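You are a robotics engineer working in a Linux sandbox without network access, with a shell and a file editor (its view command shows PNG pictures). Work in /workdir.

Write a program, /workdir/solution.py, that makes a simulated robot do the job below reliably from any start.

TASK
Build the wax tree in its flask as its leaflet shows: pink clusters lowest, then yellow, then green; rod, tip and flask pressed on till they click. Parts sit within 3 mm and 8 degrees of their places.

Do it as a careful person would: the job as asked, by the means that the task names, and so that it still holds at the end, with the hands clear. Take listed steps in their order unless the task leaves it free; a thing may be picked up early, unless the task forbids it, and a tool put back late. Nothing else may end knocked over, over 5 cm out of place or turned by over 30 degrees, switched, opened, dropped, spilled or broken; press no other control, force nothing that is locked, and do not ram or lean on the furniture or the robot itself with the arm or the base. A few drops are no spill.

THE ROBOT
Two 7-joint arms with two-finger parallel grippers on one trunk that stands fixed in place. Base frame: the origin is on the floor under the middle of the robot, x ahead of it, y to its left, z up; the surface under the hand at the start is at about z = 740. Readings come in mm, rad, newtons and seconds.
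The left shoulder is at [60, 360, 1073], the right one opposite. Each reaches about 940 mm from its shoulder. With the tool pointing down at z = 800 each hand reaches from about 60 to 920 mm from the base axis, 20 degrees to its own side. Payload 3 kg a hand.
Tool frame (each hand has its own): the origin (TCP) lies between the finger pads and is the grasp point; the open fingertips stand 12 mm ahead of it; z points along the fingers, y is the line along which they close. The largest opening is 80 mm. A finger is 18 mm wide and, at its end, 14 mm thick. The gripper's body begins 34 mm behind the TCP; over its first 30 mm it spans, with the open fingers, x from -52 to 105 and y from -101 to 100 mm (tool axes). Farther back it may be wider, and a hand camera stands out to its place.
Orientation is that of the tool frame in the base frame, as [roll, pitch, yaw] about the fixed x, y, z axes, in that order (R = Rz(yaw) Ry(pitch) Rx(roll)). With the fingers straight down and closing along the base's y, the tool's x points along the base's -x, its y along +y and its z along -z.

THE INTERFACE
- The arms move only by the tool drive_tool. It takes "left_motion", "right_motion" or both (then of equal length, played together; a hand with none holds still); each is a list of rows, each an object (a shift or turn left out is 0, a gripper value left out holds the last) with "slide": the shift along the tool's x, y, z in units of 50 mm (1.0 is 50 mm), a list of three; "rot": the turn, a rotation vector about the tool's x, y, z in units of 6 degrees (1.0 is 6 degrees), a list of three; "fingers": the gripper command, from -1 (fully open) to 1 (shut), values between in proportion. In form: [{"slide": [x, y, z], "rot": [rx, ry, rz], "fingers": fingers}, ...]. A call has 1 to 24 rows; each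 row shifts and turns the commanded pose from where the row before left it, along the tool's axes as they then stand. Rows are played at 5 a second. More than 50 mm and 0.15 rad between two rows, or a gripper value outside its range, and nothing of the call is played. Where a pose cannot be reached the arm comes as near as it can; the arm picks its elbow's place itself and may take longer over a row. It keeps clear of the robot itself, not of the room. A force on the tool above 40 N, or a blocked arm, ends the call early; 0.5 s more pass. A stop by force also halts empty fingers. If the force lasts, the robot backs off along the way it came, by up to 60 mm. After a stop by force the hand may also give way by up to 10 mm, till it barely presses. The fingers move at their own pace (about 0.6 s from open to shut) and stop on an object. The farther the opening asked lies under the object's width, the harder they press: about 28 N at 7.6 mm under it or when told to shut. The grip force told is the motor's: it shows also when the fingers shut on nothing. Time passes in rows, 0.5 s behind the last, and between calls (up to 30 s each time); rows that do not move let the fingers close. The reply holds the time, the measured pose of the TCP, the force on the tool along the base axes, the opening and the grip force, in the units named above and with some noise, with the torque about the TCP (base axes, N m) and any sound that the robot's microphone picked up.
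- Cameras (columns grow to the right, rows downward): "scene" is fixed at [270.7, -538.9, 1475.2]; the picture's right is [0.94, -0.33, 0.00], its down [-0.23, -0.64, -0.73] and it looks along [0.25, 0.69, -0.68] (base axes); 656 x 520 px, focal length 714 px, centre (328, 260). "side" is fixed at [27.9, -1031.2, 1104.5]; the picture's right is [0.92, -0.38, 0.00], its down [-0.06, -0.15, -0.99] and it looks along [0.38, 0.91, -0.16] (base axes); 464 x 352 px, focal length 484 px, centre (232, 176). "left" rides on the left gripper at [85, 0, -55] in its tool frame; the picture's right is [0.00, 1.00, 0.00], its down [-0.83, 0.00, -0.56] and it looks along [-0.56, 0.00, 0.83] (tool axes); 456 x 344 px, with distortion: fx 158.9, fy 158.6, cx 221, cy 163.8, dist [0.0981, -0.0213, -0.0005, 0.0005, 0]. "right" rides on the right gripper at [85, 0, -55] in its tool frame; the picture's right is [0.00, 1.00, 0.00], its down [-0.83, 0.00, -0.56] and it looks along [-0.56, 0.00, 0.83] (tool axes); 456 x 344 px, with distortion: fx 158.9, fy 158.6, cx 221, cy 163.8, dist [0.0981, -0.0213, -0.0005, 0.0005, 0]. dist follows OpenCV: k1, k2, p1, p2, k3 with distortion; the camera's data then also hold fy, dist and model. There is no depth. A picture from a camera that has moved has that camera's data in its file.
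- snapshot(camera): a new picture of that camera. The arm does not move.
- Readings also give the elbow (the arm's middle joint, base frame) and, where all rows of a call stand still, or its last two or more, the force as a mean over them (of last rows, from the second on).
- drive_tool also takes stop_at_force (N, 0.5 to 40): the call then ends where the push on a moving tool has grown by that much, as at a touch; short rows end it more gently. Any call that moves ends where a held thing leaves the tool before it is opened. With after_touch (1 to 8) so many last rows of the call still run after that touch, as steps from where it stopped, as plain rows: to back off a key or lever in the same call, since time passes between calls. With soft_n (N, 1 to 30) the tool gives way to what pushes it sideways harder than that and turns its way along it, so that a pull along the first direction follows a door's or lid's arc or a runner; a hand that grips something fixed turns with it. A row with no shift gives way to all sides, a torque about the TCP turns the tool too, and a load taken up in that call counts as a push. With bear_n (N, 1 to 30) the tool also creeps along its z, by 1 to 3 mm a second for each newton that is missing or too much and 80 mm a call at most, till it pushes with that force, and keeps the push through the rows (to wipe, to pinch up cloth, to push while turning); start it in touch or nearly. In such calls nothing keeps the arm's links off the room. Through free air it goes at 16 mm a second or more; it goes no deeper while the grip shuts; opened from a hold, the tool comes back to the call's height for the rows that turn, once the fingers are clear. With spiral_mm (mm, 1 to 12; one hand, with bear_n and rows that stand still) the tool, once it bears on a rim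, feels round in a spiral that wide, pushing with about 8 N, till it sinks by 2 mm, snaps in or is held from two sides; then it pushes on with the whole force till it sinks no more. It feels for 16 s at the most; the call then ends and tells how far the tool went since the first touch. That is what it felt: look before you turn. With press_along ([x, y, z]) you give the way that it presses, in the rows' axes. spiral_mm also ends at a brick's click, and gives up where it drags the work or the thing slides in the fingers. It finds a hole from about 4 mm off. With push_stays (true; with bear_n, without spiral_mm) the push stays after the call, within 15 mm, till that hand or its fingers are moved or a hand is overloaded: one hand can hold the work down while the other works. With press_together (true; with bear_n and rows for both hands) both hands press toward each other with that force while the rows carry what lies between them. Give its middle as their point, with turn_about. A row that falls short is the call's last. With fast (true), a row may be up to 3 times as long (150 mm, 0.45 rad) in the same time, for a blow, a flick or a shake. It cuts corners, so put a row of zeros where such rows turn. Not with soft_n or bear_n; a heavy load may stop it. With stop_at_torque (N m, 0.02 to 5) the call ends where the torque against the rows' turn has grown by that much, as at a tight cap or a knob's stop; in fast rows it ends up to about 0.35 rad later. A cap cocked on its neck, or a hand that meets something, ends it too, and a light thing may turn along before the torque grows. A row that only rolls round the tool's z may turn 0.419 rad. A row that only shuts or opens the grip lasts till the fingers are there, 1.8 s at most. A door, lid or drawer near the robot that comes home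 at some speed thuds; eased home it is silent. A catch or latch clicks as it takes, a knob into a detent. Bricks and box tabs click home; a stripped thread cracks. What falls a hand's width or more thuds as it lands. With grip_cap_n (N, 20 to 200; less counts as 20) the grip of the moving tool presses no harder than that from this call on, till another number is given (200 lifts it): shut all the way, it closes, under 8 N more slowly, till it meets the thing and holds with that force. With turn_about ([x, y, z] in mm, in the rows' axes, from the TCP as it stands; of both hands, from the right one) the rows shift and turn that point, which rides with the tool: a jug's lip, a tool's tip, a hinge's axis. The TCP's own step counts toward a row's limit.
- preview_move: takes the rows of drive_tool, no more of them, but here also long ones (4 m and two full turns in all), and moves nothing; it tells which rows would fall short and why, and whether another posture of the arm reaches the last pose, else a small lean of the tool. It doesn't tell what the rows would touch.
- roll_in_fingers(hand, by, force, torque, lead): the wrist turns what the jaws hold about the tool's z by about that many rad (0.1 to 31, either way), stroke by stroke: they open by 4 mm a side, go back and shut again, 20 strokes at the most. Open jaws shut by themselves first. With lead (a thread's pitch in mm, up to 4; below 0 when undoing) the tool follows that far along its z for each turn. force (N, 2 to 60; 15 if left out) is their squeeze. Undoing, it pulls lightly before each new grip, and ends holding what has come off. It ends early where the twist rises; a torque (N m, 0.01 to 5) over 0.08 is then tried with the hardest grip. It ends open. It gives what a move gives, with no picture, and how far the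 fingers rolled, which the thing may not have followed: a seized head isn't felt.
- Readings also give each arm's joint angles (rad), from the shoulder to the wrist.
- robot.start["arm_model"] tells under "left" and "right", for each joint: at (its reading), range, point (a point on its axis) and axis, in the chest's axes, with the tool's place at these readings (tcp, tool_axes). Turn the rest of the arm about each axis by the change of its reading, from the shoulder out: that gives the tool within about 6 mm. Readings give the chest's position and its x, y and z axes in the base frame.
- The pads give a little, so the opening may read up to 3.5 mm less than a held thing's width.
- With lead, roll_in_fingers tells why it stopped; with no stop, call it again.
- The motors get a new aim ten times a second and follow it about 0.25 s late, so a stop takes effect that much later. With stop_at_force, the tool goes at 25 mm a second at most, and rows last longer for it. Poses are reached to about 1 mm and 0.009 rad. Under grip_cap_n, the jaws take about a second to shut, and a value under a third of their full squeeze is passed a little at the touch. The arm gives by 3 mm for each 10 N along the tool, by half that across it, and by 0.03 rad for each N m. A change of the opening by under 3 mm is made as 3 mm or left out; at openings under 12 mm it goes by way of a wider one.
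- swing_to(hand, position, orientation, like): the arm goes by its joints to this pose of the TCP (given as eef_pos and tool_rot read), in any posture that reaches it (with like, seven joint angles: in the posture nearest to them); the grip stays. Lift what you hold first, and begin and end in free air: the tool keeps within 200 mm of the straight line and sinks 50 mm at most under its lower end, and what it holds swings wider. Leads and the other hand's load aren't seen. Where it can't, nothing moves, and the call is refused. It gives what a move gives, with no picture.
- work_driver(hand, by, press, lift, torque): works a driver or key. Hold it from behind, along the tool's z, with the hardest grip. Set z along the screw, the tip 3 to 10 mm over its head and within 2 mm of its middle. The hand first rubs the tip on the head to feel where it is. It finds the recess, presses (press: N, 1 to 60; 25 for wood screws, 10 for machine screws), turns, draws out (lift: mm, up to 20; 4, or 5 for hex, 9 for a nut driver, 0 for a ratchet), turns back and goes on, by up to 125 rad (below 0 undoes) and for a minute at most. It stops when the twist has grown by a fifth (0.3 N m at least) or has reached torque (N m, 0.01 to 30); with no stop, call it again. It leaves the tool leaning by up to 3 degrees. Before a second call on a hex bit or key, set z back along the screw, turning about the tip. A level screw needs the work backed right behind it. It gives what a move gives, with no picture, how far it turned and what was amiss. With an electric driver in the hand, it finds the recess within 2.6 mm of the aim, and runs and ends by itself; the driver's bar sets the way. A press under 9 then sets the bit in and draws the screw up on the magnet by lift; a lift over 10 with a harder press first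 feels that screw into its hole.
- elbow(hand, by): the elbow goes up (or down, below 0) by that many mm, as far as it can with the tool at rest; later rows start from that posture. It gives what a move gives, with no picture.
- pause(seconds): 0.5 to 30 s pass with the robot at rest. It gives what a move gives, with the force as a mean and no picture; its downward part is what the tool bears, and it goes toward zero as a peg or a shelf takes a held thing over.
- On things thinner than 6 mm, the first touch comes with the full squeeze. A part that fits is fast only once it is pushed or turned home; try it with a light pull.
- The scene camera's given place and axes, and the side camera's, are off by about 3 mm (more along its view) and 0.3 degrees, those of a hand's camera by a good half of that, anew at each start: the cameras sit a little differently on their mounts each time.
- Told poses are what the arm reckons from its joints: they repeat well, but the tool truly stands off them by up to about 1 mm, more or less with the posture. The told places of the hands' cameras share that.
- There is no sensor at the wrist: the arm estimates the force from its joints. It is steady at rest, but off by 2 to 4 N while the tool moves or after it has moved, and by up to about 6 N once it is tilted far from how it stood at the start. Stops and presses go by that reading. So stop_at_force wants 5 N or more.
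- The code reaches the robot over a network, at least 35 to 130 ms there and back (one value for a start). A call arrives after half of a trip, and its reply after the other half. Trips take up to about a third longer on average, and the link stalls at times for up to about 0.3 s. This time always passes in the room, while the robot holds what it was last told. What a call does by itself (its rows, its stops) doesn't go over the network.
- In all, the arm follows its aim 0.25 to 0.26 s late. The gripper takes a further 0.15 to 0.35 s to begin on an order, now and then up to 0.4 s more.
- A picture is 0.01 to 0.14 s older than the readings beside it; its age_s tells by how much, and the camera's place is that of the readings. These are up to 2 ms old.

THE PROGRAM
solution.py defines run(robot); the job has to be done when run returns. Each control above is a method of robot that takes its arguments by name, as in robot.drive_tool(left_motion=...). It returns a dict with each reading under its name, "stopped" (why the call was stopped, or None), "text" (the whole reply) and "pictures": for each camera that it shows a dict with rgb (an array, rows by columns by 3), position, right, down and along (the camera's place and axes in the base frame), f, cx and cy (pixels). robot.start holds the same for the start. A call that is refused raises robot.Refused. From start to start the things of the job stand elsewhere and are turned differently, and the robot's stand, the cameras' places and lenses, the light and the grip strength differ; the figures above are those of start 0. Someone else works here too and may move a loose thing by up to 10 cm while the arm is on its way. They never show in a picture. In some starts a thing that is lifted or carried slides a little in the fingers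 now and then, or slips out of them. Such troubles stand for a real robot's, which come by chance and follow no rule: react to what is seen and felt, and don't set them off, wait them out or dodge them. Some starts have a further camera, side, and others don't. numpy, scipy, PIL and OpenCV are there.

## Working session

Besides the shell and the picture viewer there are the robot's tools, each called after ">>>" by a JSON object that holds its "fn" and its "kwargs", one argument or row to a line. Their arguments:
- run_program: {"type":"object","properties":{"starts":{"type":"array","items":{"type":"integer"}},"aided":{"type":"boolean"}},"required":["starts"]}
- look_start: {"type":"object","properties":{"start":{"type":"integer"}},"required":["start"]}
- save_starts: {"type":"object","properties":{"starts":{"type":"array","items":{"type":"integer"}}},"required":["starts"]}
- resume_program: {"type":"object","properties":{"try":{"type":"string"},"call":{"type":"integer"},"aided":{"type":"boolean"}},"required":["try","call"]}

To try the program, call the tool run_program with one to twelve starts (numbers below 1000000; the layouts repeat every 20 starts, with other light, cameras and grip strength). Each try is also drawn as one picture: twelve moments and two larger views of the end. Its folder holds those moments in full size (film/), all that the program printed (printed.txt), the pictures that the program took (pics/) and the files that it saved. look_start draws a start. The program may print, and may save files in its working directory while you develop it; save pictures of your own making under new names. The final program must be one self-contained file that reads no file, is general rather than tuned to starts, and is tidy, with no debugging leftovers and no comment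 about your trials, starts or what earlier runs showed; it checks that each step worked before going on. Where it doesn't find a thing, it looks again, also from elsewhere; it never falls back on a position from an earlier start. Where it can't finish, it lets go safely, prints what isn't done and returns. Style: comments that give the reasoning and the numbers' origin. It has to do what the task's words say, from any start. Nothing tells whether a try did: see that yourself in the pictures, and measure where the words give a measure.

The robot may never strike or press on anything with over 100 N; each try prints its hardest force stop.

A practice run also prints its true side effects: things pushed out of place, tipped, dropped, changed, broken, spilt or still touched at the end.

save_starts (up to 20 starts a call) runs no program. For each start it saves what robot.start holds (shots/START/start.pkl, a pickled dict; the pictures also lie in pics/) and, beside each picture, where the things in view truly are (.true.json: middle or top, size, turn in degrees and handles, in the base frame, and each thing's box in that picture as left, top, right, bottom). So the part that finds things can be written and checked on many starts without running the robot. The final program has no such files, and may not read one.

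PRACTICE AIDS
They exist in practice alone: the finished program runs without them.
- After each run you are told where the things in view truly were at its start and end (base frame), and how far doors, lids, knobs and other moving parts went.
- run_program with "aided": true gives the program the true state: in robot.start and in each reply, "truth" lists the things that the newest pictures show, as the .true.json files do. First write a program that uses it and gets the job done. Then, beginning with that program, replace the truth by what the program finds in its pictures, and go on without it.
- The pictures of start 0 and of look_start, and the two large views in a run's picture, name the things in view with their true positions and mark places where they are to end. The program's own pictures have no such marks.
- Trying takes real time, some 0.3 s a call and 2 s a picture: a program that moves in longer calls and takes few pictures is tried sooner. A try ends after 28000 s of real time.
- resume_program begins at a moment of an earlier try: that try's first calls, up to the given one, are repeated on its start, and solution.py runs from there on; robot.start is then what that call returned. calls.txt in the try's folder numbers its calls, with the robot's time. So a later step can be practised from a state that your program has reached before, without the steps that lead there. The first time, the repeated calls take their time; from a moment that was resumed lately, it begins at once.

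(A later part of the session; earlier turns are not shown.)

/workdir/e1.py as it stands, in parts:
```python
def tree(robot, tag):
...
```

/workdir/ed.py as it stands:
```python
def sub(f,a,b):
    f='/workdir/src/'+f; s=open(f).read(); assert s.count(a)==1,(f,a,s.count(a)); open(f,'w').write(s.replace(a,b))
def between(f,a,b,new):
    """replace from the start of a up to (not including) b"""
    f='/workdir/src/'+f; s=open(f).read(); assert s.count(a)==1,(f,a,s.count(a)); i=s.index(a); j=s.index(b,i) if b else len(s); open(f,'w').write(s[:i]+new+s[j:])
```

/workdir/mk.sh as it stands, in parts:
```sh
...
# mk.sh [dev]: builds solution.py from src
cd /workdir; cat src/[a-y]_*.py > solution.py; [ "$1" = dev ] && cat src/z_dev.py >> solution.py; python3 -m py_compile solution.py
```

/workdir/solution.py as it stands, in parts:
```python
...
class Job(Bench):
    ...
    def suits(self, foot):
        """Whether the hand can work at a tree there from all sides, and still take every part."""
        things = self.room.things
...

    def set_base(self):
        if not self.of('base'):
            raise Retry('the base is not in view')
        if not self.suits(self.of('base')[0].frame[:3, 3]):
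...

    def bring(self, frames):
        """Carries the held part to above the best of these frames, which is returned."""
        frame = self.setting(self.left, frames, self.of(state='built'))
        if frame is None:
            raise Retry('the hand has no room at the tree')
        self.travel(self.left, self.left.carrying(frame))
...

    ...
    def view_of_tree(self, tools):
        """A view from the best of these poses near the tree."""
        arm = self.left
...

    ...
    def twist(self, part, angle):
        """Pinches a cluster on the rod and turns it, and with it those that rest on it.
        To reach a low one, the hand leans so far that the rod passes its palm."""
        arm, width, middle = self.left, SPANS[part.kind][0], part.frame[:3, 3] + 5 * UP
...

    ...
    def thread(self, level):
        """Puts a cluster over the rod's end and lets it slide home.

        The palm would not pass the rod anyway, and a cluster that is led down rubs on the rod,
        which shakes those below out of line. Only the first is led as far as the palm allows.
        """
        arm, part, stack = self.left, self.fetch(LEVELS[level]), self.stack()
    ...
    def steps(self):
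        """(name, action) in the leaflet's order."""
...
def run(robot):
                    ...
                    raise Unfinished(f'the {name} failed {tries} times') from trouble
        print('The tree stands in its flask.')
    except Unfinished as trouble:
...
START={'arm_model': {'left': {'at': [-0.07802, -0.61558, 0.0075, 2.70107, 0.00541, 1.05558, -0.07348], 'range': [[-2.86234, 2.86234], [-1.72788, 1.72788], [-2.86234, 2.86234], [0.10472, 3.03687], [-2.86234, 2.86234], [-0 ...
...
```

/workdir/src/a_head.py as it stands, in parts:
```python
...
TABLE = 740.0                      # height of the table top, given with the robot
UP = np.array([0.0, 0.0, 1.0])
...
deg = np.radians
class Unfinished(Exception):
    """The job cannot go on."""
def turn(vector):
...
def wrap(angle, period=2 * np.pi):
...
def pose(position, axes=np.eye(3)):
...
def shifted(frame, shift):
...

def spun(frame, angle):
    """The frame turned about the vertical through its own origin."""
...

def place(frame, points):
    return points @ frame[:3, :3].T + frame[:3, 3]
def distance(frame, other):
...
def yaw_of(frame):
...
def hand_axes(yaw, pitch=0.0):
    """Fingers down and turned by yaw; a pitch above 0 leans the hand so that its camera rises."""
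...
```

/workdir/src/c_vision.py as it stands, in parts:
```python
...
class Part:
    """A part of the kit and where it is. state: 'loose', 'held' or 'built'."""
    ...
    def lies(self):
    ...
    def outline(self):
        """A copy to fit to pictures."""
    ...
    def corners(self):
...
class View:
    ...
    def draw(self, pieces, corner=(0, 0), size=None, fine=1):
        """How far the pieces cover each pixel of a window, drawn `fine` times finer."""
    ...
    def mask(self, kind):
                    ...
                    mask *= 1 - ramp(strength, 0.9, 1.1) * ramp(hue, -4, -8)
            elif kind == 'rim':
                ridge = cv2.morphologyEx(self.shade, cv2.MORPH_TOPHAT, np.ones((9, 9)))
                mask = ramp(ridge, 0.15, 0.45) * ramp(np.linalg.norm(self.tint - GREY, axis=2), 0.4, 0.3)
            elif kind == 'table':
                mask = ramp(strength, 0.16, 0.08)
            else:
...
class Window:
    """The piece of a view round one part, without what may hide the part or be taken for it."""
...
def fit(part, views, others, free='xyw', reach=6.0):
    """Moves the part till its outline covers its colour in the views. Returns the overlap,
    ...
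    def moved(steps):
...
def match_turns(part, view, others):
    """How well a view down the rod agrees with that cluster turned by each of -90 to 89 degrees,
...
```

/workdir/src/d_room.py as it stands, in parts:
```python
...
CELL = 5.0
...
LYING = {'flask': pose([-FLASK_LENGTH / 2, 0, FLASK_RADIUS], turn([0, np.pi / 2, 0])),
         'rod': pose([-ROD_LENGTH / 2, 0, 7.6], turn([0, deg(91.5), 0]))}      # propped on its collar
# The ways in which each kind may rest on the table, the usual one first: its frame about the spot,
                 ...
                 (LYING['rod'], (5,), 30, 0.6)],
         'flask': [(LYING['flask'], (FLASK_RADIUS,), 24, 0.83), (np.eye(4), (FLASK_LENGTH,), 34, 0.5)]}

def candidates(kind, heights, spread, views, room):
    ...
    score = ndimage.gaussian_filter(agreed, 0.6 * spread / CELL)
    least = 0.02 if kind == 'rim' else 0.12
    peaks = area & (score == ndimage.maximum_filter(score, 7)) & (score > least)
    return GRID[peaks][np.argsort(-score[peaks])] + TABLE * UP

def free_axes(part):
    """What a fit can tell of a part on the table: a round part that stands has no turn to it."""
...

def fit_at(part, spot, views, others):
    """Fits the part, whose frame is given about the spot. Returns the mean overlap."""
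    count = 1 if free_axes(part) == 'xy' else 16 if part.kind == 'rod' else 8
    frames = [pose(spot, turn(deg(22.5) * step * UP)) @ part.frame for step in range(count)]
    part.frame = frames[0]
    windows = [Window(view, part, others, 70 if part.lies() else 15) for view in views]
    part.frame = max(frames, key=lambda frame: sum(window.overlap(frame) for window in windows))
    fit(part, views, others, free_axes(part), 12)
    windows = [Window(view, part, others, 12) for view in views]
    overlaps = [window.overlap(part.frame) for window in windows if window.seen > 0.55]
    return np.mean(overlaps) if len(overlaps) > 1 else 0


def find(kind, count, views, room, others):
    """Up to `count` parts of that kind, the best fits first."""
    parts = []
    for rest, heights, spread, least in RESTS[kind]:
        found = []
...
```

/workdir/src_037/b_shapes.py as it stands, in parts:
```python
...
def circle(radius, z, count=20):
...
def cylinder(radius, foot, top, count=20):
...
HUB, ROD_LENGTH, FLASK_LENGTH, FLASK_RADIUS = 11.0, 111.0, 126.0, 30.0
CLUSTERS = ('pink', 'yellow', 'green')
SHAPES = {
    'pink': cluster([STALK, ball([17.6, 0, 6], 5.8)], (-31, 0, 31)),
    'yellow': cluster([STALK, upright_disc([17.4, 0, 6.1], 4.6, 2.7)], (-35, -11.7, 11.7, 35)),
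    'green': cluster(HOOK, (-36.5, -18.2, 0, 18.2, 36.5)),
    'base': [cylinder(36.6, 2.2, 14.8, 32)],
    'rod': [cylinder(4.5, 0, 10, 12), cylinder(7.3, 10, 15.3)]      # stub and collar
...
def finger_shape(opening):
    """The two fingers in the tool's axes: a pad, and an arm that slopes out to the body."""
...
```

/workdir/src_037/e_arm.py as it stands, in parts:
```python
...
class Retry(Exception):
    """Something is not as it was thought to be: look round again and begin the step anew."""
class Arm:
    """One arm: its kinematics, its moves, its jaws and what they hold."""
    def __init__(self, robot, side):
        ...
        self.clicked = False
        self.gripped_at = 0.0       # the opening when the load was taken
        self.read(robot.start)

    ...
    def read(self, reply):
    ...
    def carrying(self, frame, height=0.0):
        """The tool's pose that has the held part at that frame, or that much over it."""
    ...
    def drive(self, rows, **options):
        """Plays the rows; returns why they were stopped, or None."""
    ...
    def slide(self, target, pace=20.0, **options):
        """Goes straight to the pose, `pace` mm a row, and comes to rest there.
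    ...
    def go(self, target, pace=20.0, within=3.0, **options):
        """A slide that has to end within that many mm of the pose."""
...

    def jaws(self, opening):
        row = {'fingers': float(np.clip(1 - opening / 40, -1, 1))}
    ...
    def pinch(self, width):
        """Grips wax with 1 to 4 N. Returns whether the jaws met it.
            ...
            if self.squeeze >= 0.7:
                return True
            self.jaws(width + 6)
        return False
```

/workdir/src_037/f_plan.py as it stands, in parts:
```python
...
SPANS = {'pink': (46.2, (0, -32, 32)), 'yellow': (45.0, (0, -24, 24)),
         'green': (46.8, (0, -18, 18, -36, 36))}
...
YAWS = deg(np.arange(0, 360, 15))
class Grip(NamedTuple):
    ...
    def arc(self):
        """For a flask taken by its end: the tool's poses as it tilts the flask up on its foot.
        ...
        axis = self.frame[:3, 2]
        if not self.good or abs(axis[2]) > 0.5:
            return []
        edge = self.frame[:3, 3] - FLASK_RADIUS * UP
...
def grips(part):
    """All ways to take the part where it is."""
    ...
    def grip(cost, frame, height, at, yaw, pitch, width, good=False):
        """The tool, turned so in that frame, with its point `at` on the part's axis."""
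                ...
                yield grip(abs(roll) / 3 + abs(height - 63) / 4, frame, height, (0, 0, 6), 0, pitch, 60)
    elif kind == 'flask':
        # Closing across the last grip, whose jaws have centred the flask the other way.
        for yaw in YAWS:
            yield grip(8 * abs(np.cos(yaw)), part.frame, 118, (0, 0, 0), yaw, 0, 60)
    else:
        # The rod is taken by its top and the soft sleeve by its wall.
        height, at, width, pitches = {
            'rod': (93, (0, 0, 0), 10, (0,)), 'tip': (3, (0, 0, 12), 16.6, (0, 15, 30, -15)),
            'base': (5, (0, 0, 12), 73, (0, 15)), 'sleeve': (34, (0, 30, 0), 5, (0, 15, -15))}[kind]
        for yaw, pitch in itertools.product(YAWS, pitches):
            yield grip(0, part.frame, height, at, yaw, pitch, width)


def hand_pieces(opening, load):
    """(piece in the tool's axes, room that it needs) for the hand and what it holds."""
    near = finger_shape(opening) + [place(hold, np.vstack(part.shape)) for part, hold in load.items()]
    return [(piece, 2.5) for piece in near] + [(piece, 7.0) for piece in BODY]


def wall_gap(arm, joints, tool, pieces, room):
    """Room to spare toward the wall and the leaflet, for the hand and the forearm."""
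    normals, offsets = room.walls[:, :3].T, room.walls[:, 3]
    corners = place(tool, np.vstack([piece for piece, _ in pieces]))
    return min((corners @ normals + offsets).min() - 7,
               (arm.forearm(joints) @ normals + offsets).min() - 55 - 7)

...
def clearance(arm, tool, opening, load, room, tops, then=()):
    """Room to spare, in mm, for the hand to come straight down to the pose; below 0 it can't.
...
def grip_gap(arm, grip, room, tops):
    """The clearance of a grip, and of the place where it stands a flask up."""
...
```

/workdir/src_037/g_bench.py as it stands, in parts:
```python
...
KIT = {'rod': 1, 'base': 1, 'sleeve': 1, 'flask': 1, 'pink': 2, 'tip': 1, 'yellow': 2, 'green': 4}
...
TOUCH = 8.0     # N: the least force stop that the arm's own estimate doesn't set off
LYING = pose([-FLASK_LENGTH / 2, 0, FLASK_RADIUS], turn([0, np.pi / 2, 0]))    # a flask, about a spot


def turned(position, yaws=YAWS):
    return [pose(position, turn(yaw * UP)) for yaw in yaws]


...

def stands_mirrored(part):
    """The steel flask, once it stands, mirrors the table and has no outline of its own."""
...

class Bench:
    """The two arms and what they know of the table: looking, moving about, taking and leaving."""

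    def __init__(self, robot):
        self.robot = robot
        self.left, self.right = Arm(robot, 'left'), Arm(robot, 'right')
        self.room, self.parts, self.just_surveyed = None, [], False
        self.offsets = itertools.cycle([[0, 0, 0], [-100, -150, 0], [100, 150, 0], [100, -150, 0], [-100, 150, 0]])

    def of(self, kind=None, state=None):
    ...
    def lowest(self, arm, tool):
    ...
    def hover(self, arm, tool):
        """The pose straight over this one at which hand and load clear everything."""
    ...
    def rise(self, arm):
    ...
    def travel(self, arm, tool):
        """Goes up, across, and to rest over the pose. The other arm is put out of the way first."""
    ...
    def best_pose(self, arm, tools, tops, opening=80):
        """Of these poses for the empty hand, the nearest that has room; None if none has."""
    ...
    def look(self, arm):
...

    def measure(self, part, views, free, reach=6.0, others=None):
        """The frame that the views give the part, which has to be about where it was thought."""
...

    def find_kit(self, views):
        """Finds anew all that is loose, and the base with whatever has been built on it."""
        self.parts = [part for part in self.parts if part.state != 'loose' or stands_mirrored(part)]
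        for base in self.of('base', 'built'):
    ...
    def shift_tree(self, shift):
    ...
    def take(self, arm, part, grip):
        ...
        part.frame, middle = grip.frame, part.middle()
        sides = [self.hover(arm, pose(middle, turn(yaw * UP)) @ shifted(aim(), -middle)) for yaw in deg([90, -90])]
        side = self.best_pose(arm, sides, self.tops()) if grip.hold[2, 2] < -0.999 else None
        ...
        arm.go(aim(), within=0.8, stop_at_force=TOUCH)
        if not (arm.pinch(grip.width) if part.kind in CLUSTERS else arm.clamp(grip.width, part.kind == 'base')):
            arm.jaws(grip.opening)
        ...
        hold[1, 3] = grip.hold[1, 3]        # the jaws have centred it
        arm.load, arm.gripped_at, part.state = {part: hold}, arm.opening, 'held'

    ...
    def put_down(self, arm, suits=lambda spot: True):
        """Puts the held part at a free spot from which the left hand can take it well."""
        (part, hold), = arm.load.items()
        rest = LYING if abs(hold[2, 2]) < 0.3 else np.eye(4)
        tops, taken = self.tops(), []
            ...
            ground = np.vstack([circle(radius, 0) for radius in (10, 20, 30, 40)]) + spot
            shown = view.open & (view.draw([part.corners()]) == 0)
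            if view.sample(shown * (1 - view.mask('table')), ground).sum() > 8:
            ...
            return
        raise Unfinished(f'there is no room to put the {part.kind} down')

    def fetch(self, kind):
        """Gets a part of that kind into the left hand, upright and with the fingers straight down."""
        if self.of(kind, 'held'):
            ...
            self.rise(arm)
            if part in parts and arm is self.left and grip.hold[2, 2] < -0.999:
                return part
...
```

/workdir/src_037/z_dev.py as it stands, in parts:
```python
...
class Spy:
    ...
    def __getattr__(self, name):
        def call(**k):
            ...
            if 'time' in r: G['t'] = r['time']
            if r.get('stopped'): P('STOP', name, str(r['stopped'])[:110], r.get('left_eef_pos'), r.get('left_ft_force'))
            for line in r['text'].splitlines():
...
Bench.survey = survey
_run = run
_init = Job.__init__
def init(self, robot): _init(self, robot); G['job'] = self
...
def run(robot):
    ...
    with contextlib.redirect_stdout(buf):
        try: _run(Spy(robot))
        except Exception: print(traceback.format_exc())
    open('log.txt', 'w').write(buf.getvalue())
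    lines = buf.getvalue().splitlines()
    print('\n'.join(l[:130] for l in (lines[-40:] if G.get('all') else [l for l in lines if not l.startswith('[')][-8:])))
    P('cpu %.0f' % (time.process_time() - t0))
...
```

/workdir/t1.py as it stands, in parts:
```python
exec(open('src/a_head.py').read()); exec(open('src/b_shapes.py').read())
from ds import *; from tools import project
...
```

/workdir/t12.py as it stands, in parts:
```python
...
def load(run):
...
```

```bash
cd /workdir; python3 - <<'E'
from ed import *
sub('d_room.py',"pose([-ROD_LENGTH / 2, 0, 7.6], turn([0, deg(91.5), 0]))}      # propped on its collar","pose([-ROD_LENGTH / 2, 0, 8.9], turn([0, deg(92), 0]))}      # propped on its collar")
sub('d_room.py','''    least = 0.02 if kind == 'rim' else 0.12
    peaks = area & (score == ndimage.maximum_filter(score, 7)) & (score > least)
''','''    if kind == 'rim':
        ring = np.abs(np.hypot(*np.mgrid[-7:8, -7:8]) * CELL - FLASK_RADIUS + 1) < 3
        score = 3 * (ndimage.correlate(agreed, ring / ring.sum()) - score)
    peaks = area & (score == ndimage.maximum_filter(score, 7)) & (score > 0.12)
''')
sub('d_room.py',"(FLASK_LENGTH,), 34, 0.5)","(FLASK_LENGTH,), 40, 0.5)")
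between('d_room.py','def fit_at(','def find(','''def fit_at(part, spot, views, others):
    """Fits the part, whose frame is given about the spot. Returns the mean overlap."""
    yaws = deg(np.arange(0, 180, 22.5)) if 'w' in free_axes(part) else [0]
    frames = [pose(spot, turn(yaw * UP)) @ part.frame for yaw in yaws]
    part.frame = frames[0]
    windows = [Window(view, part, others, 70 if part.lies() else 15) for view in views]
    part.frame = max(frames, key=lambda frame: sum(window.overlap(frame) for window in windows))
    fit(part, views, others, free_axes(part), 12)
    if part.kind == 'rod' and part.lies():      # only its collar tells which end is which
        ends = [Part('rod', part.frame), Part('rod', spun(part.frame, np.pi, part.middle()))]
        part.frame = max(ends, key=lambda end: fit(end, views, others, 'xyw', 3) or 0).frame
    windows = [Window(view, part, others, 12) for view in views]
    overlaps = [window.overlap(part.frame) for window in windows if window.seen > 0.55]
    return np.mean(overlaps) if len(overlaps) > 1 else 0


''')
between('a_head.py','def spun(','def place(','''def spun(frame, angle, about):
    """The frame turned about the vertical through that point."""
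    return pose(about, turn(angle * UP)) @ shifted(frame, -about)


''')
# ---- arm
sub('e_arm.py',"        self.gripped_at = 0.0       # the opening when the load was taken\n","        self.taken = None           # the tool's pose and the opening when the load was taken\n")
sub('e_arm.py','''    def jaws(self''','''    def push_home(self):
        """Presses down ever harder till there is a click. Returns whether there was one.

        Push fits take 5 to 25 N, and the arm's estimate of its force is off by up to 6 N.
        """
        down = (-UP @ self.tool[:3, :3]).tolist()
        for force in (12, 18, 24, 30):
            if not self.clicked:
                self.drive([{}] * 6, bear_n=force, press_along=down)
        if not self.clicked:
            self.slide(shifted(self.tool, -14 * UP), 1, stop_at_force=36)
        return self.clicked

    def jaws(self''')
# ---- plan
sub('f_plan.py','''        if not self.good or abs(axis[2]) > 0.5:
''','''        if not self.good or abs(axis[2]) > 0.5 or self.width != 2 * FLASK_RADIUS:
''')
between('f_plan.py',"    elif kind == 'flask':\n","def hand_pieces",'''    elif kind == 'flask':
        # Closing across the last grip, whose jaws have centred the flask the other way.
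        for yaw in YAWS:
            yield grip(8 * abs(np.cos(yaw)), part.frame, 110, (0, 0, 0), yaw, 0, 60)
    elif part.lies():
        # A rod that has fallen goes into the base with the hand level and the camera on top.
        for height in (84, 70, 56):
            yield grip((84 - height) / 4, part.frame, height, (0, 0, 8), np.pi, 90, 10, True)
            yield grip(abs(height - 56) / 4, part.frame, height, (0, 0, 8), 0, -90, 10)
    else:
        # The rod is taken as deep as the palm allows, and the soft sleeve by its wall.
        height, at, width, pitches = {
            'rod': (84, (0, 0, 0), 10, (0,)), 'tip': (3, (0, 0, 12), 16.6, (0, 15, 30, -15)),
            'base': (5, (0, 0, 12), 73, (0, 15)), 'sleeve': (27, (0, 30, 0), 5, (0, 15, -15))}[kind]
        for yaw, pitch in itertools.product(YAWS, pitches):
            yield grip(0, part.frame, height, at, yaw, pitch, width)


def twist_tools(middle, yaw, pitches):
    """Poses for pinching a cluster on the rod by its length."""
    return [pose(middle, hand_axes(yaw + side, deg(pitch))) @ pose([0, 0, -7])
            for side in (np.pi / 2, -np.pi / 2) for pitch in pitches]


''')
# ---- bench
between('g_bench.py',"LYING = pose(","\n\ndef turned","")
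between('g_bench.py',"def stands_mirrored","class Bench","")
between('g_bench.py',"    def measure(self","    def find_kit",'''    def besides(self, part):
        return [other for other in self.parts if other is not part]

    def seen(self, part, view):
        """How much of the part that view can show, from 0 to 1."""
        return Window(view, part.outline(), self.besides(part), 0).seen

    def measure(self, part, views, free, reach=6.0, others=None):
        """The frame that the views give the part, which has to be about where it was thought."""
        probe = part.outline()
        overlap = fit(probe, views, others or self.besides(part), free, reach) or 0
        # Half of a rim is lost where the white leaflet is behind it.
        if overlap < (0.25 if probe.kind == 'rim' else 0.5) or distance(probe.frame, part.frame) > 2 * reach:
            raise Retry(f'the {part.kind} is not where it should be')
        return probe.frame

    def check_load(self, view, slack=3.0):
        """The part must still sit in the left hand as it was taken, or have slid straight down.
        Against the far background its outline reads some 1 mm off, so less than 2 is let be."""
        arm, (part,) = self.left, self.left.load
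        if self.seen(part, view) < 0.35:
            return
        window = Window(view, part.outline(), self.besides(part), 20)
        drop = max(np.arange(0, 36, 1.0), key=lambda drop: window.overlap(shifted(part.frame, -drop * UP)))
        slid = Part(part.kind, shifted(part.frame, -drop * UP * (drop >= 2)), part.shape)
        if distance(self.measure(slid, [view], 'xy', 4, self.besides(part)), slid.frame) > slack:
            raise Retry(f'the {part.kind} has shifted in the fingers')
        part.frame, arm.load[part] = slid.frame, np.linalg.inv(arm.tool) @ slid.frame

    def inspect(self, view):
        """Someone else may have moved a part into the hand's way: those in full view are checked."""
        for part in self.of(state='loose'):
            if np.linalg.norm(part.middle() - view.position) < 330 and self.seen(part, view) > 0.9:
                self.measure(part, [view], 'xy')

''')
sub('g_bench.py',"if part.state != 'loose' or stands_mirrored(part)]","if part.state != 'loose']")
between('g_bench.py',"        sides = [self.hover(arm, pose(middle","        if not (arm.pinch(",'''        sides = [self.hover(arm, spun(aim(), yaw, middle)) for yaw in deg([90, -90])]
        side = self.best_pose(arm, sides, self.tops()) if grip.good and not grip.arc() else None
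        views = self.views(arm, [aim() if side is None else side])
        if not self.just_surveyed:
            self.inspect(views[0])
        self.just_surveyed = False
        part.frame = self.measure(part, views, free_axes(part), 8)
        self.travel(arm, aim())
        arm.jaws(grip.opening)
        fingertips = place(aim(), np.vstack(finger_shape(grip.opening)))[:, 2].min()
        above = part.corners()[:, 2].max() + 12 - fingertips
        arm.go(aim(above), stop_at_force=TOUCH)
        views.append(self.look(arm))
        # With two sides, a free height takes up what shadows add to the outline's lower edge.
        part.frame = self.measure(part, views, free_axes(part) + 'z' * (side is not None), 3)
        part.frame[2, 3] = grip.frame[2, 3]
        arm.go(aim(above - 6), within=0.8, stop_at_force=TOUCH)
        arm.go(aim(), within=0.8, stop_at_force=TOUCH)
''')
sub('g_bench.py',"arm.load, arm.gripped_at, part.state = {part: hold}, arm.opening, 'held'","arm.load, arm.taken, part.state = {part: hold}, (arm.tool, arm.opening), 'held'")
sub('g_bench.py','''from which the left hand can take it well."""''','''from which the left hand can take it well.
        Returns whether there was one; if not, the part goes back to where it was taken."""''')
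sub('g_bench.py',"rest = LYING if abs(hold[2, 2]) < 0.3 else np.eye(4)","rest = LYING[part.kind] if abs(hold[2, 2]) < 0.3 else np.eye(4)")
sub('g_bench.py',"shown = view.open & (view.draw([part.corners()]) == 0)","shown = view.open & (cv2.dilate(view.draw([part.corners()]), np.ones((15, 15))) == 0)")
between('g_bench.py','''            return
        raise Unfinished(f'there is no room''',"    def fetch",'''            return True
        self.put_back(arm)
        return False

    def put_back(self, arm):
        """Lowers the held part where it was taken, till it touches."""
        tool, _ = arm.taken
        self.travel(arm, tool)
        arm.go(shifted(tool, 45 * UP), within=0.8, stop_at_force=TOUCH)
        arm.slide(tool, 3, stop_at_force=6)
        self.release(arm, 'loose')

''')
sub('g_bench.py',"if part in parts and arm is self.left and grip.hold[2, 2] < -0.999:","if part in parts and arm is self.left and grip.good:")
sub('g_bench.py','''into the left hand, upright and with the fingers straight down."""''','''into the left hand, in a grip that can set it in its place."""''')
E
cat > src/h_job.py <<'E'


# ------------------------------------------------------------------------------------------- job
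# The leaflet's order, and the height of each part's foot over the table in the finished tree: the
# base's floor is 6 thick, the lowest hub rests 14 up the rod, the tip covers 8 of the rod, and the
# sleeve 12 of the flask.
ORDER = ['base', 'rod'] + ['pink'] * 2 + ['yellow'] * 2 + ['green'] * 4 + ['tip', 'flask', 'sleeve']
SEATS = [0, 6, *(20 + HUB * np.arange(8)), 6 + ROD_LENGTH - 8, 6, 6 + FLASK_LENGTH - 12]
# How far over its seat a part rests when it has missed the mouth, and at most when it has found
# it. The rod's fit grips from the very mouth, so there the two cannot be told apart.
FITS = {'rod': (10, 13), 'tip': (8, 5), 'flask': (9, 4.5), 'sleeve': (12, 4)}
# To pinch a low cluster the hand leans so far that the rod passes its palm.
TWIST_PITCHES = ((0,), (40, 45, 50), (-45, -55))


class Job(Bench):
    """The leaflet's steps. add() takes the next one and check() looks at what it has done."""

    def built(self, kind):
        return self.of(kind, 'built')[0]

    def progress(self):
        return len(self.of(state='built'))

    def stack(self):
        return sorted((part for part in self.of(state='built') if part.kind in CLUSTERS),
                      key=lambda part: part.frame[2, 3])

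    def deviations(self):
        """Each cluster's yaw less the quarter turns that it ought to have from the lowest."""
        yaws = np.array([yaw_of(part.frame) - level * np.pi / 2 for level, part in enumerate(self.stack())])
        return yaws[0] + wrap(yaws - yaws[0], np.pi)

    def seat(self):
        """Where the next part's foot belongs. The flask's rim is the best mark for the sleeve."""
        under = self.built('flask') if self.of('flask', 'built') else self.built('base')
        return np.append(under.frame[:2, 3], TABLE + SEATS[self.progress()])

    # -- adding a part

    def suits(self, foot):
        """Whether the hand can work at a tree there from all sides, and still take every part."""
        loose = [part for part in self.of(state='loose') if part.kind not in ('base', 'rod')]
        fixed = np.vstack([self.room.things, cylinder(37, 0, 15) + foot,
                           place(pose(foot + 6 * UP), np.vstack(SHAPES['rod']))])
        tops = np.vstack([fixed] + [part.corners() for part in loose])
        for yaw in YAWS[:12:2]:
            upright = twist_tools(foot + 90 * UP, yaw, (0,))
            leaning = twist_tools(foot + (SEATS[3] + 5) * UP, yaw, np.hstack(TWIST_PITCHES[1:]))
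            if not all(any(clearance(self.left, tool, 56, {}, self.room, tops) > 2 for tool in tools)
                       for tools in (upright, leaning)):
                return False
        tops = np.vstack([fixed, cylinder(24, 60, 108) + foot, circle(8, 124) + foot])
        return all(any(grip_gap(arm, grip, self.room, tops) > 3
                       for arm in (self.left, self.right) for grip in grips(part))
                   for part in loose if np.linalg.norm(part.middle() - foot) < 250)

    def set_base(self):
        if not self.of('base'):
            raise Retry('the base is not in view')
        if not self.suits(self.of('base')[0].frame[:3, 3]):
            self.fetch('base')
            self.put_down(self.left, self.suits)
        self.of('base')[0].state = 'built'

    def bring(self, frames):
        """Carries the held part to above the best of these frames, which is returned.
        A last look from there shows whether the part has slid or the tree has been moved."""
        frame = self.setting(self.left, frames, self.of(state='built'))
        if frame is None:
            raise Retry('the hand has no room at the tree')
        self.travel(self.left, self.left.carrying(frame))
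        view, base = self.look(self.left), self.built('base')
        self.check_load(view)
        if self.seen(base, view) > 0.35:
            self.measure(base, [view], 'xy', 3)
        return frame

    def press(self, kind):
        """Lowers a part onto its seat and presses it home; the sleeve only has to rest there.

        The mouths catch a part from 1.7 mm off. Where it has missed, it is lifted and tried on
        a ring round that place: feeling sideways under load would drag the light base along.
        """
        arm, part, (mouth, inside) = self.left, self.fetch(kind), FITS[kind]
        frame = self.bring(turned(self.seat()))
        arm.clicked = False
        for offset in [0 * UP, *circle(2.3, 0, 6)[[0, 3, 1, 4, 2, 5]]]:
            aim = shifted(frame, offset)
            arm.go(arm.carrying(aim, mouth + 10), within=0.5, stop_at_force=TOUCH)
            arm.slide(arm.carrying(aim, -6), 2, stop_at_force=TOUCH)
            if part.frame[2, 3] > frame[2, 3] + inside:
                self.check_load(self.look(arm), 5)
            if part.frame[2, 3] < frame[2, 3] + inside and (kind == 'sleeve' or arm.push_home()):
                break
            arm.go(shifted(arm.tool, mouth * UP), 4)
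        else:
            raise Retry(f'the {kind} did not go home')
        self.shift_tree(offset)
        part.frame = aim
        self.release(arm, 'built')

    def thread(self, kind):
        """Puts a cluster over the rod's end and lets it slide home.

        The palm would not pass the rod anyway, and a cluster that is led down rubs on the rod,
        which shakes those below out of line. Only the first is led as far as the palm allows.
        """
        arm, part, level = self.left, self.fetch(kind), len(self.stack())
        yaws = self.deviations().mean() + level * np.pi / 2 + np.array([0, np.pi]) if level else YAWS
        frame = self.bring(turned(self.built('rod').frame[:3, 3] + (ROD_LENGTH - 10) * UP, yaws))
        arm.go(arm.carrying(frame, 13), within=0.5, stop_at_force=TOUCH)
        arm.go(arm.carrying(frame), 3, within=1.5, stop_at_force=TOUCH)
        self.check_load(self.look(arm), 5)      # had it missed the rod, that would have pushed it
        if not level:
            arm.go(arm.carrying(frame, -33), 4, within=1.5, stop_at_force=TOUCH)
        part.frame = pose(self.seat(), frame[:3, :3])
        self.release(arm, 'built')

    def add(self):
        kind = ORDER[self.progress()]
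        if kind == 'base':
            self.set_base()
        elif kind in CLUSTERS:
            self.thread(kind)
        else:
            self.press(kind)

    # -- checking it

    def view_from(self, tools):
        """A view from the best of these poses near the tree."""
        arm = self.left
        tool = self.best_pose(arm, tools, self.tops())
        if tool is None:
            raise Retry('the hand has no room at the tree')
        self.travel(arm, tool)
        arm.jaws(80)
        arm.go(tool, stop_at_force=TOUCH)
        return self.look(arm)

    def side_views(self, height):
        """Two views at right angles, with the open fingers over the base at that height. They
        are taken along the tree's axes, so the arm errs in them as it does when threading."""
        spot = self.built('base').frame[:3, 3] + height * UP
        axis = self.deviations().mean() if self.stack() else deg(45)
        sides = [[pose(spot, hand_axes(axis + side + half)) for half in (0, np.pi)] for side in (0, np.pi / 2)]
        sides.sort(key=lambda tools: -abs(tools[0][:3, 0] @ self.left.tool[:3, 0]))
        return [self.view_from(tools) for tools in sides]

    def follow_rod(self):
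        """Measures the rod's upper end, which is what the parts must meet."""
        rod, views = self.built('rod'), self.side_views(SEATS[1] + ROD_LENGTH - 5)
        bare = SHAPES['rod'][2 + len(self.stack()):]
        rest = Part('rod', rod.frame, SHAPES['rod'][1:2] + bare[:-5])    # red too, so it is masked
        frame = self.measure(Part('rod', rod.frame, bare[-6:]), views, 'xyz', 4, [rest] + self.besides(rod))
        self.shift_tree((frame - rod.frame)[:3, 3])
        rod.frame = frame

    def read_turns(self):
        """Measures the clusters' yaws in a view down the rod. Returns whether the top one is there.

        The top one may have spun by any angle as it fell. Of the others, those that still show
        are followed: the yellow ones throughout, the pink ones till the green ones hide them.
        """
        lens = self.built('rod').frame[:3, 3] + (ROD_LENGTH + 60) * UP
        view = self.view_from([pose(lens, hand_axes(yaw, deg(15))) @ pose([-85, 0, 55]) for yaw in YAWS])
        for depth, part in enumerate(self.stack()[::-1]):
            if depth < {'pink': 4, 'yellow': 8, 'green': 2}[part.kind]:
                matches, without = match_turns(part, view, self.of(state='built'))
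                if depth == 0 and matches.max() < max(without, 0.3):
                    return False
                reach = 8 if depth else 90
                angle = deg(np.argmax(matches[90 - reach:90 + reach]) - reach)
                part.frame = spun(part.frame, angle, part.middle())
        return True

    def twist(self, level, angle):
        """Pinches a cluster on the rod and turns it, and with it those that rest on it.
        Returns whether the hand had room for that."""
        arm, stack = self.left, self.stack()
        part, tops = stack[level], self.tops(stack)
        width, middle = SPANS[part.kind][0], part.frame[:3, 3] + 5 * UP
        for pitches in TWIST_PITCHES:
            tool = self.best_pose(arm, twist_tools(middle, yaw_of(part.frame), pitches), tops, width + 9)
            if tool is not None:
                break
        else:
            return False
        self.travel(arm, tool)
        arm.jaws(width + 9)
        arm.go(shifted(tool, 15 * UP), within=0.8, stop_at_force=TOUCH)
        arm.go(tool, 8, within=0.6, stop_at_force=TOUCH)
        if arm.pinch(width):
            arm.slide(spun(arm.tool, angle, middle), stop_at_force=TOUCH)
            for above in stack[level:]:
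                above.frame = spun(above.frame, angle, middle)
        arm.jaws(width + 10)
        arm.go(shifted(arm.tool, 30 * UP), 10)
        return True

    def align(self):
        """Turns the clusters till each is in line with those below it. They may be 8 degrees off;
        3 are allowed at the top, and up to 5 deeper down, where they are less well seen."""
        for _ in range(6):
            if not self.read_turns():
                self.parts.remove(self.stack()[-1])
                raise Retry('the cluster is not on the rod')
            yaws = self.deviations()
            errors = {level: yaws[level] - yaws[:level].mean() for level in range(1, len(yaws))}
            level = next((level for level, error in errors.items()
                          if abs(error) > deg(min(3 + (len(yaws) - 1 - level) / 2, 5))), None)
            if level is None or not self.twist(level, -errors[level]):
                break
        if max(map(abs, errors.values()), default=0) > deg(6.5):
            raise Retry('a cluster stays out of line')

    def check(self):
        """Looks at the part that was added last, and learns from it where the tree now stands."""
        if not self.progress():
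            return
        kind = ORDER[self.progress() - 1]
        if kind == 'rod' or kind in CLUSTERS:
            self.follow_rod()
        else:
            part = self.built(kind)
            views = self.side_views(max(part.corners()[:, 2].max() - TABLE + 25 * (kind != 'tip'), 75))
            frame = self.measure(part, views, 'xyz', 6)
            if kind != 'base' and frame[2, 3] > part.frame[2, 3] + 2.5:
                part.frame, part.state = frame, 'loose'         # it is taken off and set anew
                print(f'The {kind} sits too high.')
                return
            self.shift_tree((frame - part.frame)[:3, 3])
        if kind in CLUSTERS or kind == 'tip':       # the tip's click can shake the clusters
            self.align()

    # -- when a step has failed

    def let_go(self, keep=()):
        """Gets the hands clear, and empty but for these kinds. The rod cannot be stood on the table."""
        for arm in (self.left, self.right):
            if arm.load and arm.opening < arm.taken[1] - 2:       # the jaws have run on: it is gone
                self.release(arm, 'loose')
            self.rise(arm)
            for part in list(arm.load):
                if part.kind not in keep:
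                    self.put_back(arm) if part.kind == 'rod' else self.put_down(arm)

    def recover(self):
        """Finds everything anew. A cluster that is nowhere on the table may have fallen onto the
        rod, so it is taken to be there till check() has looked."""
        self.let_go(keep=['rod'])
        self.survey()
        kind = ORDER[min(self.progress(), len(ORDER) - 1)]
        if kind in CLUSTERS and len(self.of(kind)) < KIT[kind]:
            self.parts.append(Part(kind, pose(self.seat())))
            self.parts[-1].state = 'built'


def run(robot):
    job, done, failures = Job(robot), 0, 0
    try:
        job.survey()
        failed = False
        while done < len(ORDER):
            try:
                if failed:
                    job.recover()
                else:
                    job.add()
                job.check()
                failed = False
                failures = 0 if job.progress() > done else failures + 0.5
                done = job.progress()
            except Retry as trouble:
                print(f'Step {done + 1} ({ORDER[done]}): {trouble}')
                failed, failures = True, failures + 1
            if failures > 8:
                raise Unfinished(f'the {ORDER[done]} could not be put in its place')
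        print('The tree stands in its flask.')
    except (Unfinished, Retry) as trouble:
        print(f'Not done: {", ".join(ORDER[done:])}; {trouble}.')
    try:
        job.let_go()
    except Retry as trouble:
        print(f'The hands could not be cleared: {trouble}')
E
./mk.sh && python3 t21.py; cat t15.py | head -30
```

```text
9
[array([[  1.  ,   0.  ,   0.  , 527.55],
       [  0.  ,   1.  ,   0.  , 376.01],
       [  0.  ,   0.  ,   1.  , 740.  ],
       [  0.  ,   0.  ,   0.  ,   1.  ]])] 1.38535475730896 [[527.0, 375.0, 803.0]]
[[ 525.  375.  740.]
 [ 730. -155.  740.]
 [ 560. -165.  740.]
 [ 545. -110.  740.]
 [ 660.   10.  740.]
 [ 720.  145.  740.]
 [ 730. -100.  740.]
 [ 490. -110.  740.]
 [ 435. -120.  740.]
 [ 660.   80.  740.]
 [ 680.  120.  740.]
 [ 715.   45.  740.]
 [ 690. -100.  740.]
 [ 745.  160.  740.]
 [ 730.  -60.  740.]
 [ 465. -160.  740.]
 [ 740.  215.  740.]
 [ 675.  -15.  740.]
 [ 670.  -80.  740.]
 [ 715.   15.  740.]
 [ 470.  375.  740.]
 [ 360. -140.  740.]
 [ 570.  340.  740.]
 [ 660.  150.  740.]
 [ 395. -165.  740.]
 [ 490.  -55.  740.]
 [ 585.  375.  740.]
 [ 460. -140.  740.]
 [ 525.  325.  740.]
 [ 455.  -95.  740.]
 [ 485.  340.  740.]
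 [ 365. -120.  740.]
 [ 675. -130.  740.]
 [ 425.  -15.  740.]
 [ 425.  -60.  740.]]
8
[(array([688.57, 168.94, 746.96]), array([-0.28, -0.96, -0.03]))] 1.7457356452941895 [{'name': 'sprue rod', 'centre': [689.0, 169.0, 747.0], 'size': [17.0, 17.0, 111.0], 'yaw': 164.0, 'tilt': 92, 'foot_top_z': [736.0, 758.0]}]
    0.9414370923948339 [688.57 168.92 746.96] [-0.28 -0.96 -0.03]
    0.8942567312306144 [689.02 170.59 746.96] [ 0.29  0.96 -0.03]
9
[(array([688.4 , 168.7 , 746.96]), array([-0.28, -0.96, -0.03]))] 1.7953627109527588 [{'name': 'sprue rod', 'centre': [689.0, 169.0, 747.0], 'size': [17.0, 17.0, 111.0], 'yaw': 164.0, 'tilt': 92, 'foot_top_z': [736.0, 758.0]}]
    0.927121055100142 [688.4  168.7  746.96] [-0.28 -0.96 -0.03]
    0.8844022466685132 [688.83 170.2  746.96] [ 0.32  0.95 -0.03]
9
[(array([688.5 , 167.99, 746.96]), array([-0.28, -0.96, -0.03]))] 1.694742202758789 [{'name': 'sprue rod', 'centre': [689.0, 169.0, 747.0], 'size': [17.0, 17.0, 111.0], 'yaw': 164.0, 'tilt': 92, 'foot_top_z': [736.0, 758.0]}]
    0.9242907887428249 [688.49 168.03 746.96] [-0.28 -0.96 -0.03]
    0.8831494402294408 [688.67 168.81 746.96] [ 0.34  0.94 -0.03]
# flask stand-up plan over the layouts (tree built at the base)
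from t8 import *
from multiprocessing import Pool
L=pickle.load(open('layouts.pkl','rb'))
def one(n):
    t0=time.time(); r,room=mkroom(n,L[n]); J=Job(r); J.room=room; J.left.wall=room.walls[0,3]; J.parts=tparts(L[n])
    base=J.of('base')[0]; out='%d '%n
    if not J.suits(base.frame[:3,3]):
        J.left.tool=base.frame.copy(); base.state='held'
        spot=next(s for s in J.free_spots() if J.suits(s)); base.frame=pose(spot); out+='base->%s '%spot[:2]
    for i,p in enumerate(J.parts):
        if p.kind not in('flask','sleeve'): p.state='built'; p.frame=pose(base.frame[:3,3]+UP*dict(base=0,rod=6,tip=109).get(p.kind,60))
    fl=J.of('flask')[0]
    for k in range(3):
        ch=J.choose([fl])
        if ch is None: out+='NONE blocker %s'%(J.blocker([fl]) and J.blocker([fl])[1].kind); break
        arm,_,g=ch; out+='%s%.0f '%(arm.side[0],g.cost)
        if g.arc():
            fl.frame=pose([*(g.arc()[-1]@g.hold)[:2,3],740]); c=J.choose([fl]); out+='stood %s'%(c and '%s%.0f'%(c[0].side[0],c[2].cost)); break
        arm.tool=g.tool(); arm.load={fl:g.hold}; fl.state='held'; arm.opening=60; tops=J.tops()
        rest=LYING if abs(g.hold[2,2])<.3 else np.eye(4)
        handy=lambda frame: any(grip_gap(J.left,q,room,tops)>6 for q in grips(Part('flask',frame)) if q.good and q.cost<12)
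        for i,spot in enumerate(J.free_spots()):
            f=J.setting(arm,[f@rest for f in turned(spot)],allowed=handy)
            if f is not None: break
        out+='lay@%d %s '%(i,spot[:2]); fl.frame=f; fl.state='loose'; arm.load={}
    return out+' %.0fs'%(time.time()-t0)
if __name__=='__main__':
    for o in Pool(4).map(one,range(20)): print(o)
```

```bash
cd /workdir; python3 - <<'E'
from ed import *
between('h_job.py','    def seat(self):','    # -- adding','''    def seat(self):
        """Where the next part's foot belongs."""
        return self.built('base').frame[:3, 3] + SEATS[self.progress()] * UP

''')
sub('h_job.py','''    def built(self, kind):''','''    def __init__(self, robot):
        super().__init__(robot)
        self.pressed = set()        # the kinds that have been felt or heard to go home

    def built(self, kind):''')
sub('h_job.py','''            arm.slide(arm.carrying(aim, -6), 2, stop_at_force=TOUCH)
''','''            if not (arm.slide(arm.carrying(aim, -8), 2, stop_at_force=TOUCH) or arm.clicked):
                raise Retry(f'the {kind} has met nothing')
''')
sub('h_job.py','''        part.frame = aim
''','''        self.pressed.add(kind)
        part.frame = aim
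''')
between('h_job.py','    def check(self):','    # -- when','''    def check_seat(self, part):
        """Measures the base, tip, flask or sleeve. One that isn't home is taken to be set anew."""
        top = part.corners()[:, 2].max() - TABLE
        views = self.side_views(max(top + 25 * (part.kind != 'tip'), ROD_LENGTH))
        try:
            frame = self.measure(part, views, 'xyz', 6)
        except Retry:
            self.parts.remove(part)
            raise
        if part.kind == 'base' or (part.kind in self.pressed and frame[2, 3] < part.frame[2, 3] + 2.5):
            self.shift_tree((frame - part.frame)[:3, 3])
        else:
            print(f'The {part.kind} is not home.')
            part.frame, part.state = frame, 'loose'

    def check(self):
        """Looks at the part that was added last, and learns from it where the tree now stands."""
        kind = ORDER[self.progress() - 1]
        if kind == 'rod' or kind in CLUSTERS:
            self.follow_rod()
        elif self.progress():
            self.check_seat(self.built(kind))
        if kind in CLUSTERS or kind == 'tip':       # the tip's click can shake the clusters
            self.align()

''')
between('h_job.py','    def recover(self):','def run(','''    def recover(self):
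        """Finds everything anew. If the next part is nowhere on the table, it may have fallen
        into its place, so it is taken to be there till check() has looked."""
        self.let_go(keep=['rod'])
        self.survey()
        for kind in ORDER[max(self.progress(), 2):self.progress() + 1]:
            if len(self.of(kind)) < KIT[kind]:
                self.parts.append(Part(kind, pose(self.seat())))
                self.parts[-1].state = 'built'


''')
sub('h_job.py','''        tool = self.best_pose(arm, tools, self.tops())
        if tool is None:
''','''        tool = self.best_pose(arm, tools, self.tops())
        if tool is None:
            tool = self.best_pose(arm, [self.hover(arm, tool) for tool in tools], self.tops())
        if tool is None:
''')
sub('g_bench.py','''        arm.go(shifted(tool, 45 * UP), within=0.8, stop_at_force=TOUCH)
''','''        arm.go(self.hover(arm, tool), within=0.8)
''')
s=open('src/z_dev.py').read()
s=s.replace("""_run = run
""","""_rt = Job.read_turns
def read_turns(self):
    r = _rt(self); foot = self.built('rod').frame[:2, 3]
    T = sorted((t for t in G['truth'] if 'cluster' in t['name'] and np.linalg.norm(np.array(t['centre'][:2]) - foot) < 6), key=lambda t: t['centre'][2])
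    d = self.deviations(); e = [wrap(yaw_of(p.frame) - deg(t['yaw']), np.pi) for p, t in zip(self.stack(), T)]
    P('TURNS', r, np.degrees(d - d[0]).round(), 'err', np.degrees(e).round(), 'match', G.get('m')); return r
Job.read_turns = read_turns
_mt = match_turns
def match_turns(part, view, others):
    m, w = _mt(part, view, others)
    if part.frame[2, 3] >= max(o.frame[2, 3] for o in others if o.kind in CLUSTERS):
        i = m.argmax(); far = np.abs(wrap(np.arange(180) - i, 180)) > 8; G['m'] = '%.2f far %.2f without %.2f' % (m.max(), m[far].max(), w)
    return m, w
_tw = Job.twist
def twist(self, level, angle):
    P('TWIST', level, np.degrees(angle).round()); r = _tw(self, level, angle)
    if not r: print('no room to twist')
    return r
Job.twist = twist
_cl = Bench.check_load
def check_load(self, view, slack=3.0):
    part, = self.left.load; z = part.frame[2, 3]; _cl(self, view, slack)
    if abs(part.frame[2, 3] - z) > .5: print('slid', part.kind, round(z - part.frame[2, 3]), 'at', G['n'])
Bench.check_load = check_load
_ph = Arm.push_home
def push_home(self):
    n = G['n']; r = _ph(self); P('PUSH', r, 'calls', G['n'] - n, self.tool[:3, 3]); return r
Arm.push_home = push_home
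def verdict():
    j = G['job']; b = j.of('base')
    if not b or not G['log'][-1][7]: return
    lv = {}
    for e in G['log']:
        base = [t for t in e[7] if t['name'] == 'sprue base']
        for t in e[7]:
            if base and np.linalg.norm(np.subtract(t['centre'], base[0]['centre'])[:2]) < 8 and t['centre'][2] < 880:
                key = round((t['centre'][2] - 765.5) / 11) if 'cluster' in t['name'] else t['name'].split()[-1]
                lv[key] = (t, np.linalg.norm(np.subtract(t['centre'], base[0]['centre'])[:2]))
    if 0 in lv: print('yaws', [round(wrap(lv[k][0]['yaw'] - lv[0][0]['yaw'] - 90 * k, 180)) for k in range(8) if k in lv], 'tilts', [lv[k][0]['tilt'] for k in range(8) if k in lv])
    print(' '.join('%s z%.0f t%s d%.0f' % (k, lv[k][0]['foot_top_z'][0], lv[k][0]['tilt'], lv[k][1]) for k in ('rod', 'tip', 'flask', 'sleeve') if k in lv))
_run = run
""")
s=s.replace("""        try: _run(Spy(robot))
""","""        try: _run(Spy(robot)); verdict()
""")
s=s.replace("""            if r.get('stopped'): P('STOP', name, str(r['stopped'])[:110], r.get('left_eef_pos'), r.get('left_ft_force'))""","""            if r.get('stopped'): P('STOP', name, str(r['stopped']).split(';')[0].replace('the force on the tool ', '')[11:100], r.get('left_eef_pos'), r.get('left_ft_force'))""")
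s=s.replace("[l for l in lines if not l.startswith('[')][-8:]","[l for l in lines if not l.startswith('[')][-14:]")
s=s.replace("def run(robot):\n    import io","def run(robot):\n    if 'arm_model' not in robot.start: robot.start.update({k: v for k, v in START.items() if k not in robot.start})\n    import io")
open('src/z_dev.py','w').write(s)
E
sed -i "s/rest=LYING if/rest=LYING['flask'] if/" t15.py
python3 - <<'E'
s=open('/workdir/t15.py').read()
s=s.replace("    for i,p in enumerate(J.parts):\n","""    rod=J.of('rod')[0]; keep=rod.frame; base.state='built'
    rod.frame=pose(base.frame[:3,3]+[0,-90,0])@LYING['rod']; g=next(grips(rod)); J.left.load={rod:g.hold}; rod.state='held'; J.left.opening=10
    fr=[f for f in turned(J.seat()) if J.setting(J.left,[f],[base]) is not None]; out+='level-hand %d '%len(fr); J.left.load={}; rod.state='loose'
    for i,p in enumerate(J.parts):
""")
open('/workdir/t15.py','w').write(s)
E
./mk.sh dev; time python3 t15.py
```

```text
0 base->[350. -90.] level-hand 5 l35 lay@0 [390. 110.] l11 stood l0 1s
1 base->[670. 230.] level-hand 5 r35 lay@0 [570.  70.] l9 stood l0 7s
2 base->[450. -50.] level-hand 6 l38 lay@0 [590. 250.] l9 stood l0 2s
3 base->[370.  50.] level-hand 10 l35 lay@0 [450. 230.] l11 stood l0 3s
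4 base->[490. 330.] level-hand 9 l35 lay@0 [490. 110.] l9 stood l0 2s
5 level-hand 10 l35 lay@0 [390.  30.] l9 stood l0 3s
6 level-hand 6 l48 lay@0 [590. 130.] l9 stood l0 3s
7 base->[650. 350.] level-hand 2 l13 stood l0 2s
8 base->[330.  70.] level-hand 9 l9 stood l0 1s
9 base->[490. 330.] level-hand 5 l35 lay@0 [390. -70.] l9 stood l0 3s
10 level-hand 4 l35 lay@0 [430.  10.] l9 stood l0 2s
11 base->[330. -90.] level-hand 6 l18 stood l0 1s
12 base->[630. 150.] level-hand 4 l35 lay@0 [430. 110.] l9 stood l0 2s
13 base->[530. 130.] level-hand 6 l35 lay@0 [530. -90.] l9 stood l0 2s
14 level-hand 9 l39 lay@0 [630. 290.] l9 stood l0 1s
15 level-hand 15 l35 lay@0 [630. 250.] l9 stood l0 1s
16 level-hand 16 l39 lay@0 [650. 210.] l9 stood l0 2s
17 level-hand 16 l35 lay@0 [530. 210.] l9 stood l0 1s
18 level-hand 9 l39 lay@0 [530. 250.] l9 stood l0 1s
19 base->[650. 330.] level-hand 4 l40 lay@0 [570.  70.] l9 stood l0 1s
real	0m12.278s
user	0m22.695s
sys	0m0.237s
```

```bash
cd /workdir; grep -l "PICK left base" runs/*/log.txt; cat > t22.py <<'E'
from t8 import *
from multiprocessing import Pool
L=pickle.load(open('layouts.pkl','rb'))
def one(n):
    r,room=mkroom(n,L[n]); self=J=Job(r); J.room=room; J.left.wall=room.walls[0,3]; J.parts=tparts(L[n])
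    foot=J.of('base')[0].frame[:3,3]
    loose = [part for part in self.of(state='loose') if part.kind not in ('base', 'rod')]
    fixed = np.vstack([self.room.things, cylinder(37, 0, 15) + foot, place(pose(foot + 6 * UP), np.vstack(SHAPES['rod']))])
    tops = np.vstack([fixed] + [part.corners() for part in loose]); out=''
    for h,ps,tp in ((90,(0,),tops),(36,np.hstack(TWIST_PITCHES[1:]),tops),(36,np.hstack(TWIST_PITCHES[1:]),fixed),(36,(30,35,60),tops),(47,np.hstack(TWIST_PITCHES[1:]),tops)):
        out+=''.join('#' if any(clearance(self.left,t,56,{},room,tp)>2 for t in twist_tools(foot+h*UP,yaw,ps)) else '.' for yaw in YAWS[:12])+' '
    tops = np.vstack([fixed, cylinder(24, 60, 108) + foot, circle(8, 124) + foot])
    bl=[part.kind for part in loose if np.linalg.norm(part.middle() - foot) < 250 and not any(grip_gap(arm, grip, self.room, tops) > 3 for arm in (self.left, self.right) for grip in grips(part))]
    return '%2d %s %s front %d foot %d left %d %s'%(n,foot[:2],out,room.front,room.foot(foot[1]),room.left,bl)
if __name__=='__main__':
    for o in Pool(2).map(one,range(20)): print(o)
E
python3 t22.py
```

```text
runs/029_start2/log.txt
runs/037_start2/log.txt
 0 [491. 105.] ############ ##..######## ##..######## ........#### ############  front 240 foot 706 left 530 []
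 1 [734. 231.] ############ ###......### ###......### ##........## ###......###  front 440 foot 917 left 530 []
 2 [408. -88.] ############ ...########. ...########. ........###. #.#########.  front 287 foot 751 left 582 []
 3 [386.  56.] ############ ####...##### ############ .......##### ############  front 287 foot 751 left 632 []
 4 [723. 251.] ############ .##......### .##......### .#........## ###......###  front 337 foot 801 left 532 []
 5 [491. 181.] ############ ############ ############ .........### ############  front 290 foot 757 left 630 []
 6 [514. -51.] ############ ############ ############ #.......#### ############  front 437 foot 901 left 532 []
 7 [435. 115.] ############ .........#.. ############ ............ ...#.....##.  front 340 foot 783 left 535 []
 8 [511. -74.] ############ .##.######.. ###.######## ........#... ###.########  front 237 foot 701 left 532 []
 9 [481. 394.] ############ ########...# ########...# ########...# ########...#  front 240 foot 702 left 530 []
10 [605. 138.] ############ ############ ############ #.#......### ############  front 287 foot 751 left 532 []
11 [531. 119.] ############ .........### #..######### ............ ##..#....###  front 240 foot 717 left 530 []
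12 [624.  96.] ############ #....####### #....####### #.......#### ############  front 337 foot 801 left 532 []
13 [742. 117.] ############ ##.......### ##.......### #.........## ##......####  front 440 foot 916 left 530 ['pink']
14 [538. 123.] ############ ############ ############ ..#####.#### ############  front 340 foot 802 left 530 []
15 [403.  74.] ############ ############ ############ ############ ############  front 337 foot 801 left 532 []
16 [390. 143.] ############ ############ ############ ############ ############  front 340 foot 822 left 530 []
17 [347. 125.] ############ ############ ############ ######..#### ############  front 237 foot 701 left 532 []
18 [312. -61.] ############ ############ ############ #....#.##..# ############  front 237 foot 701 left 582 []
19 [643. 397.] ############ ########...# ########...# #####......# ########...#  front 440 foot 919 left 530 []
```

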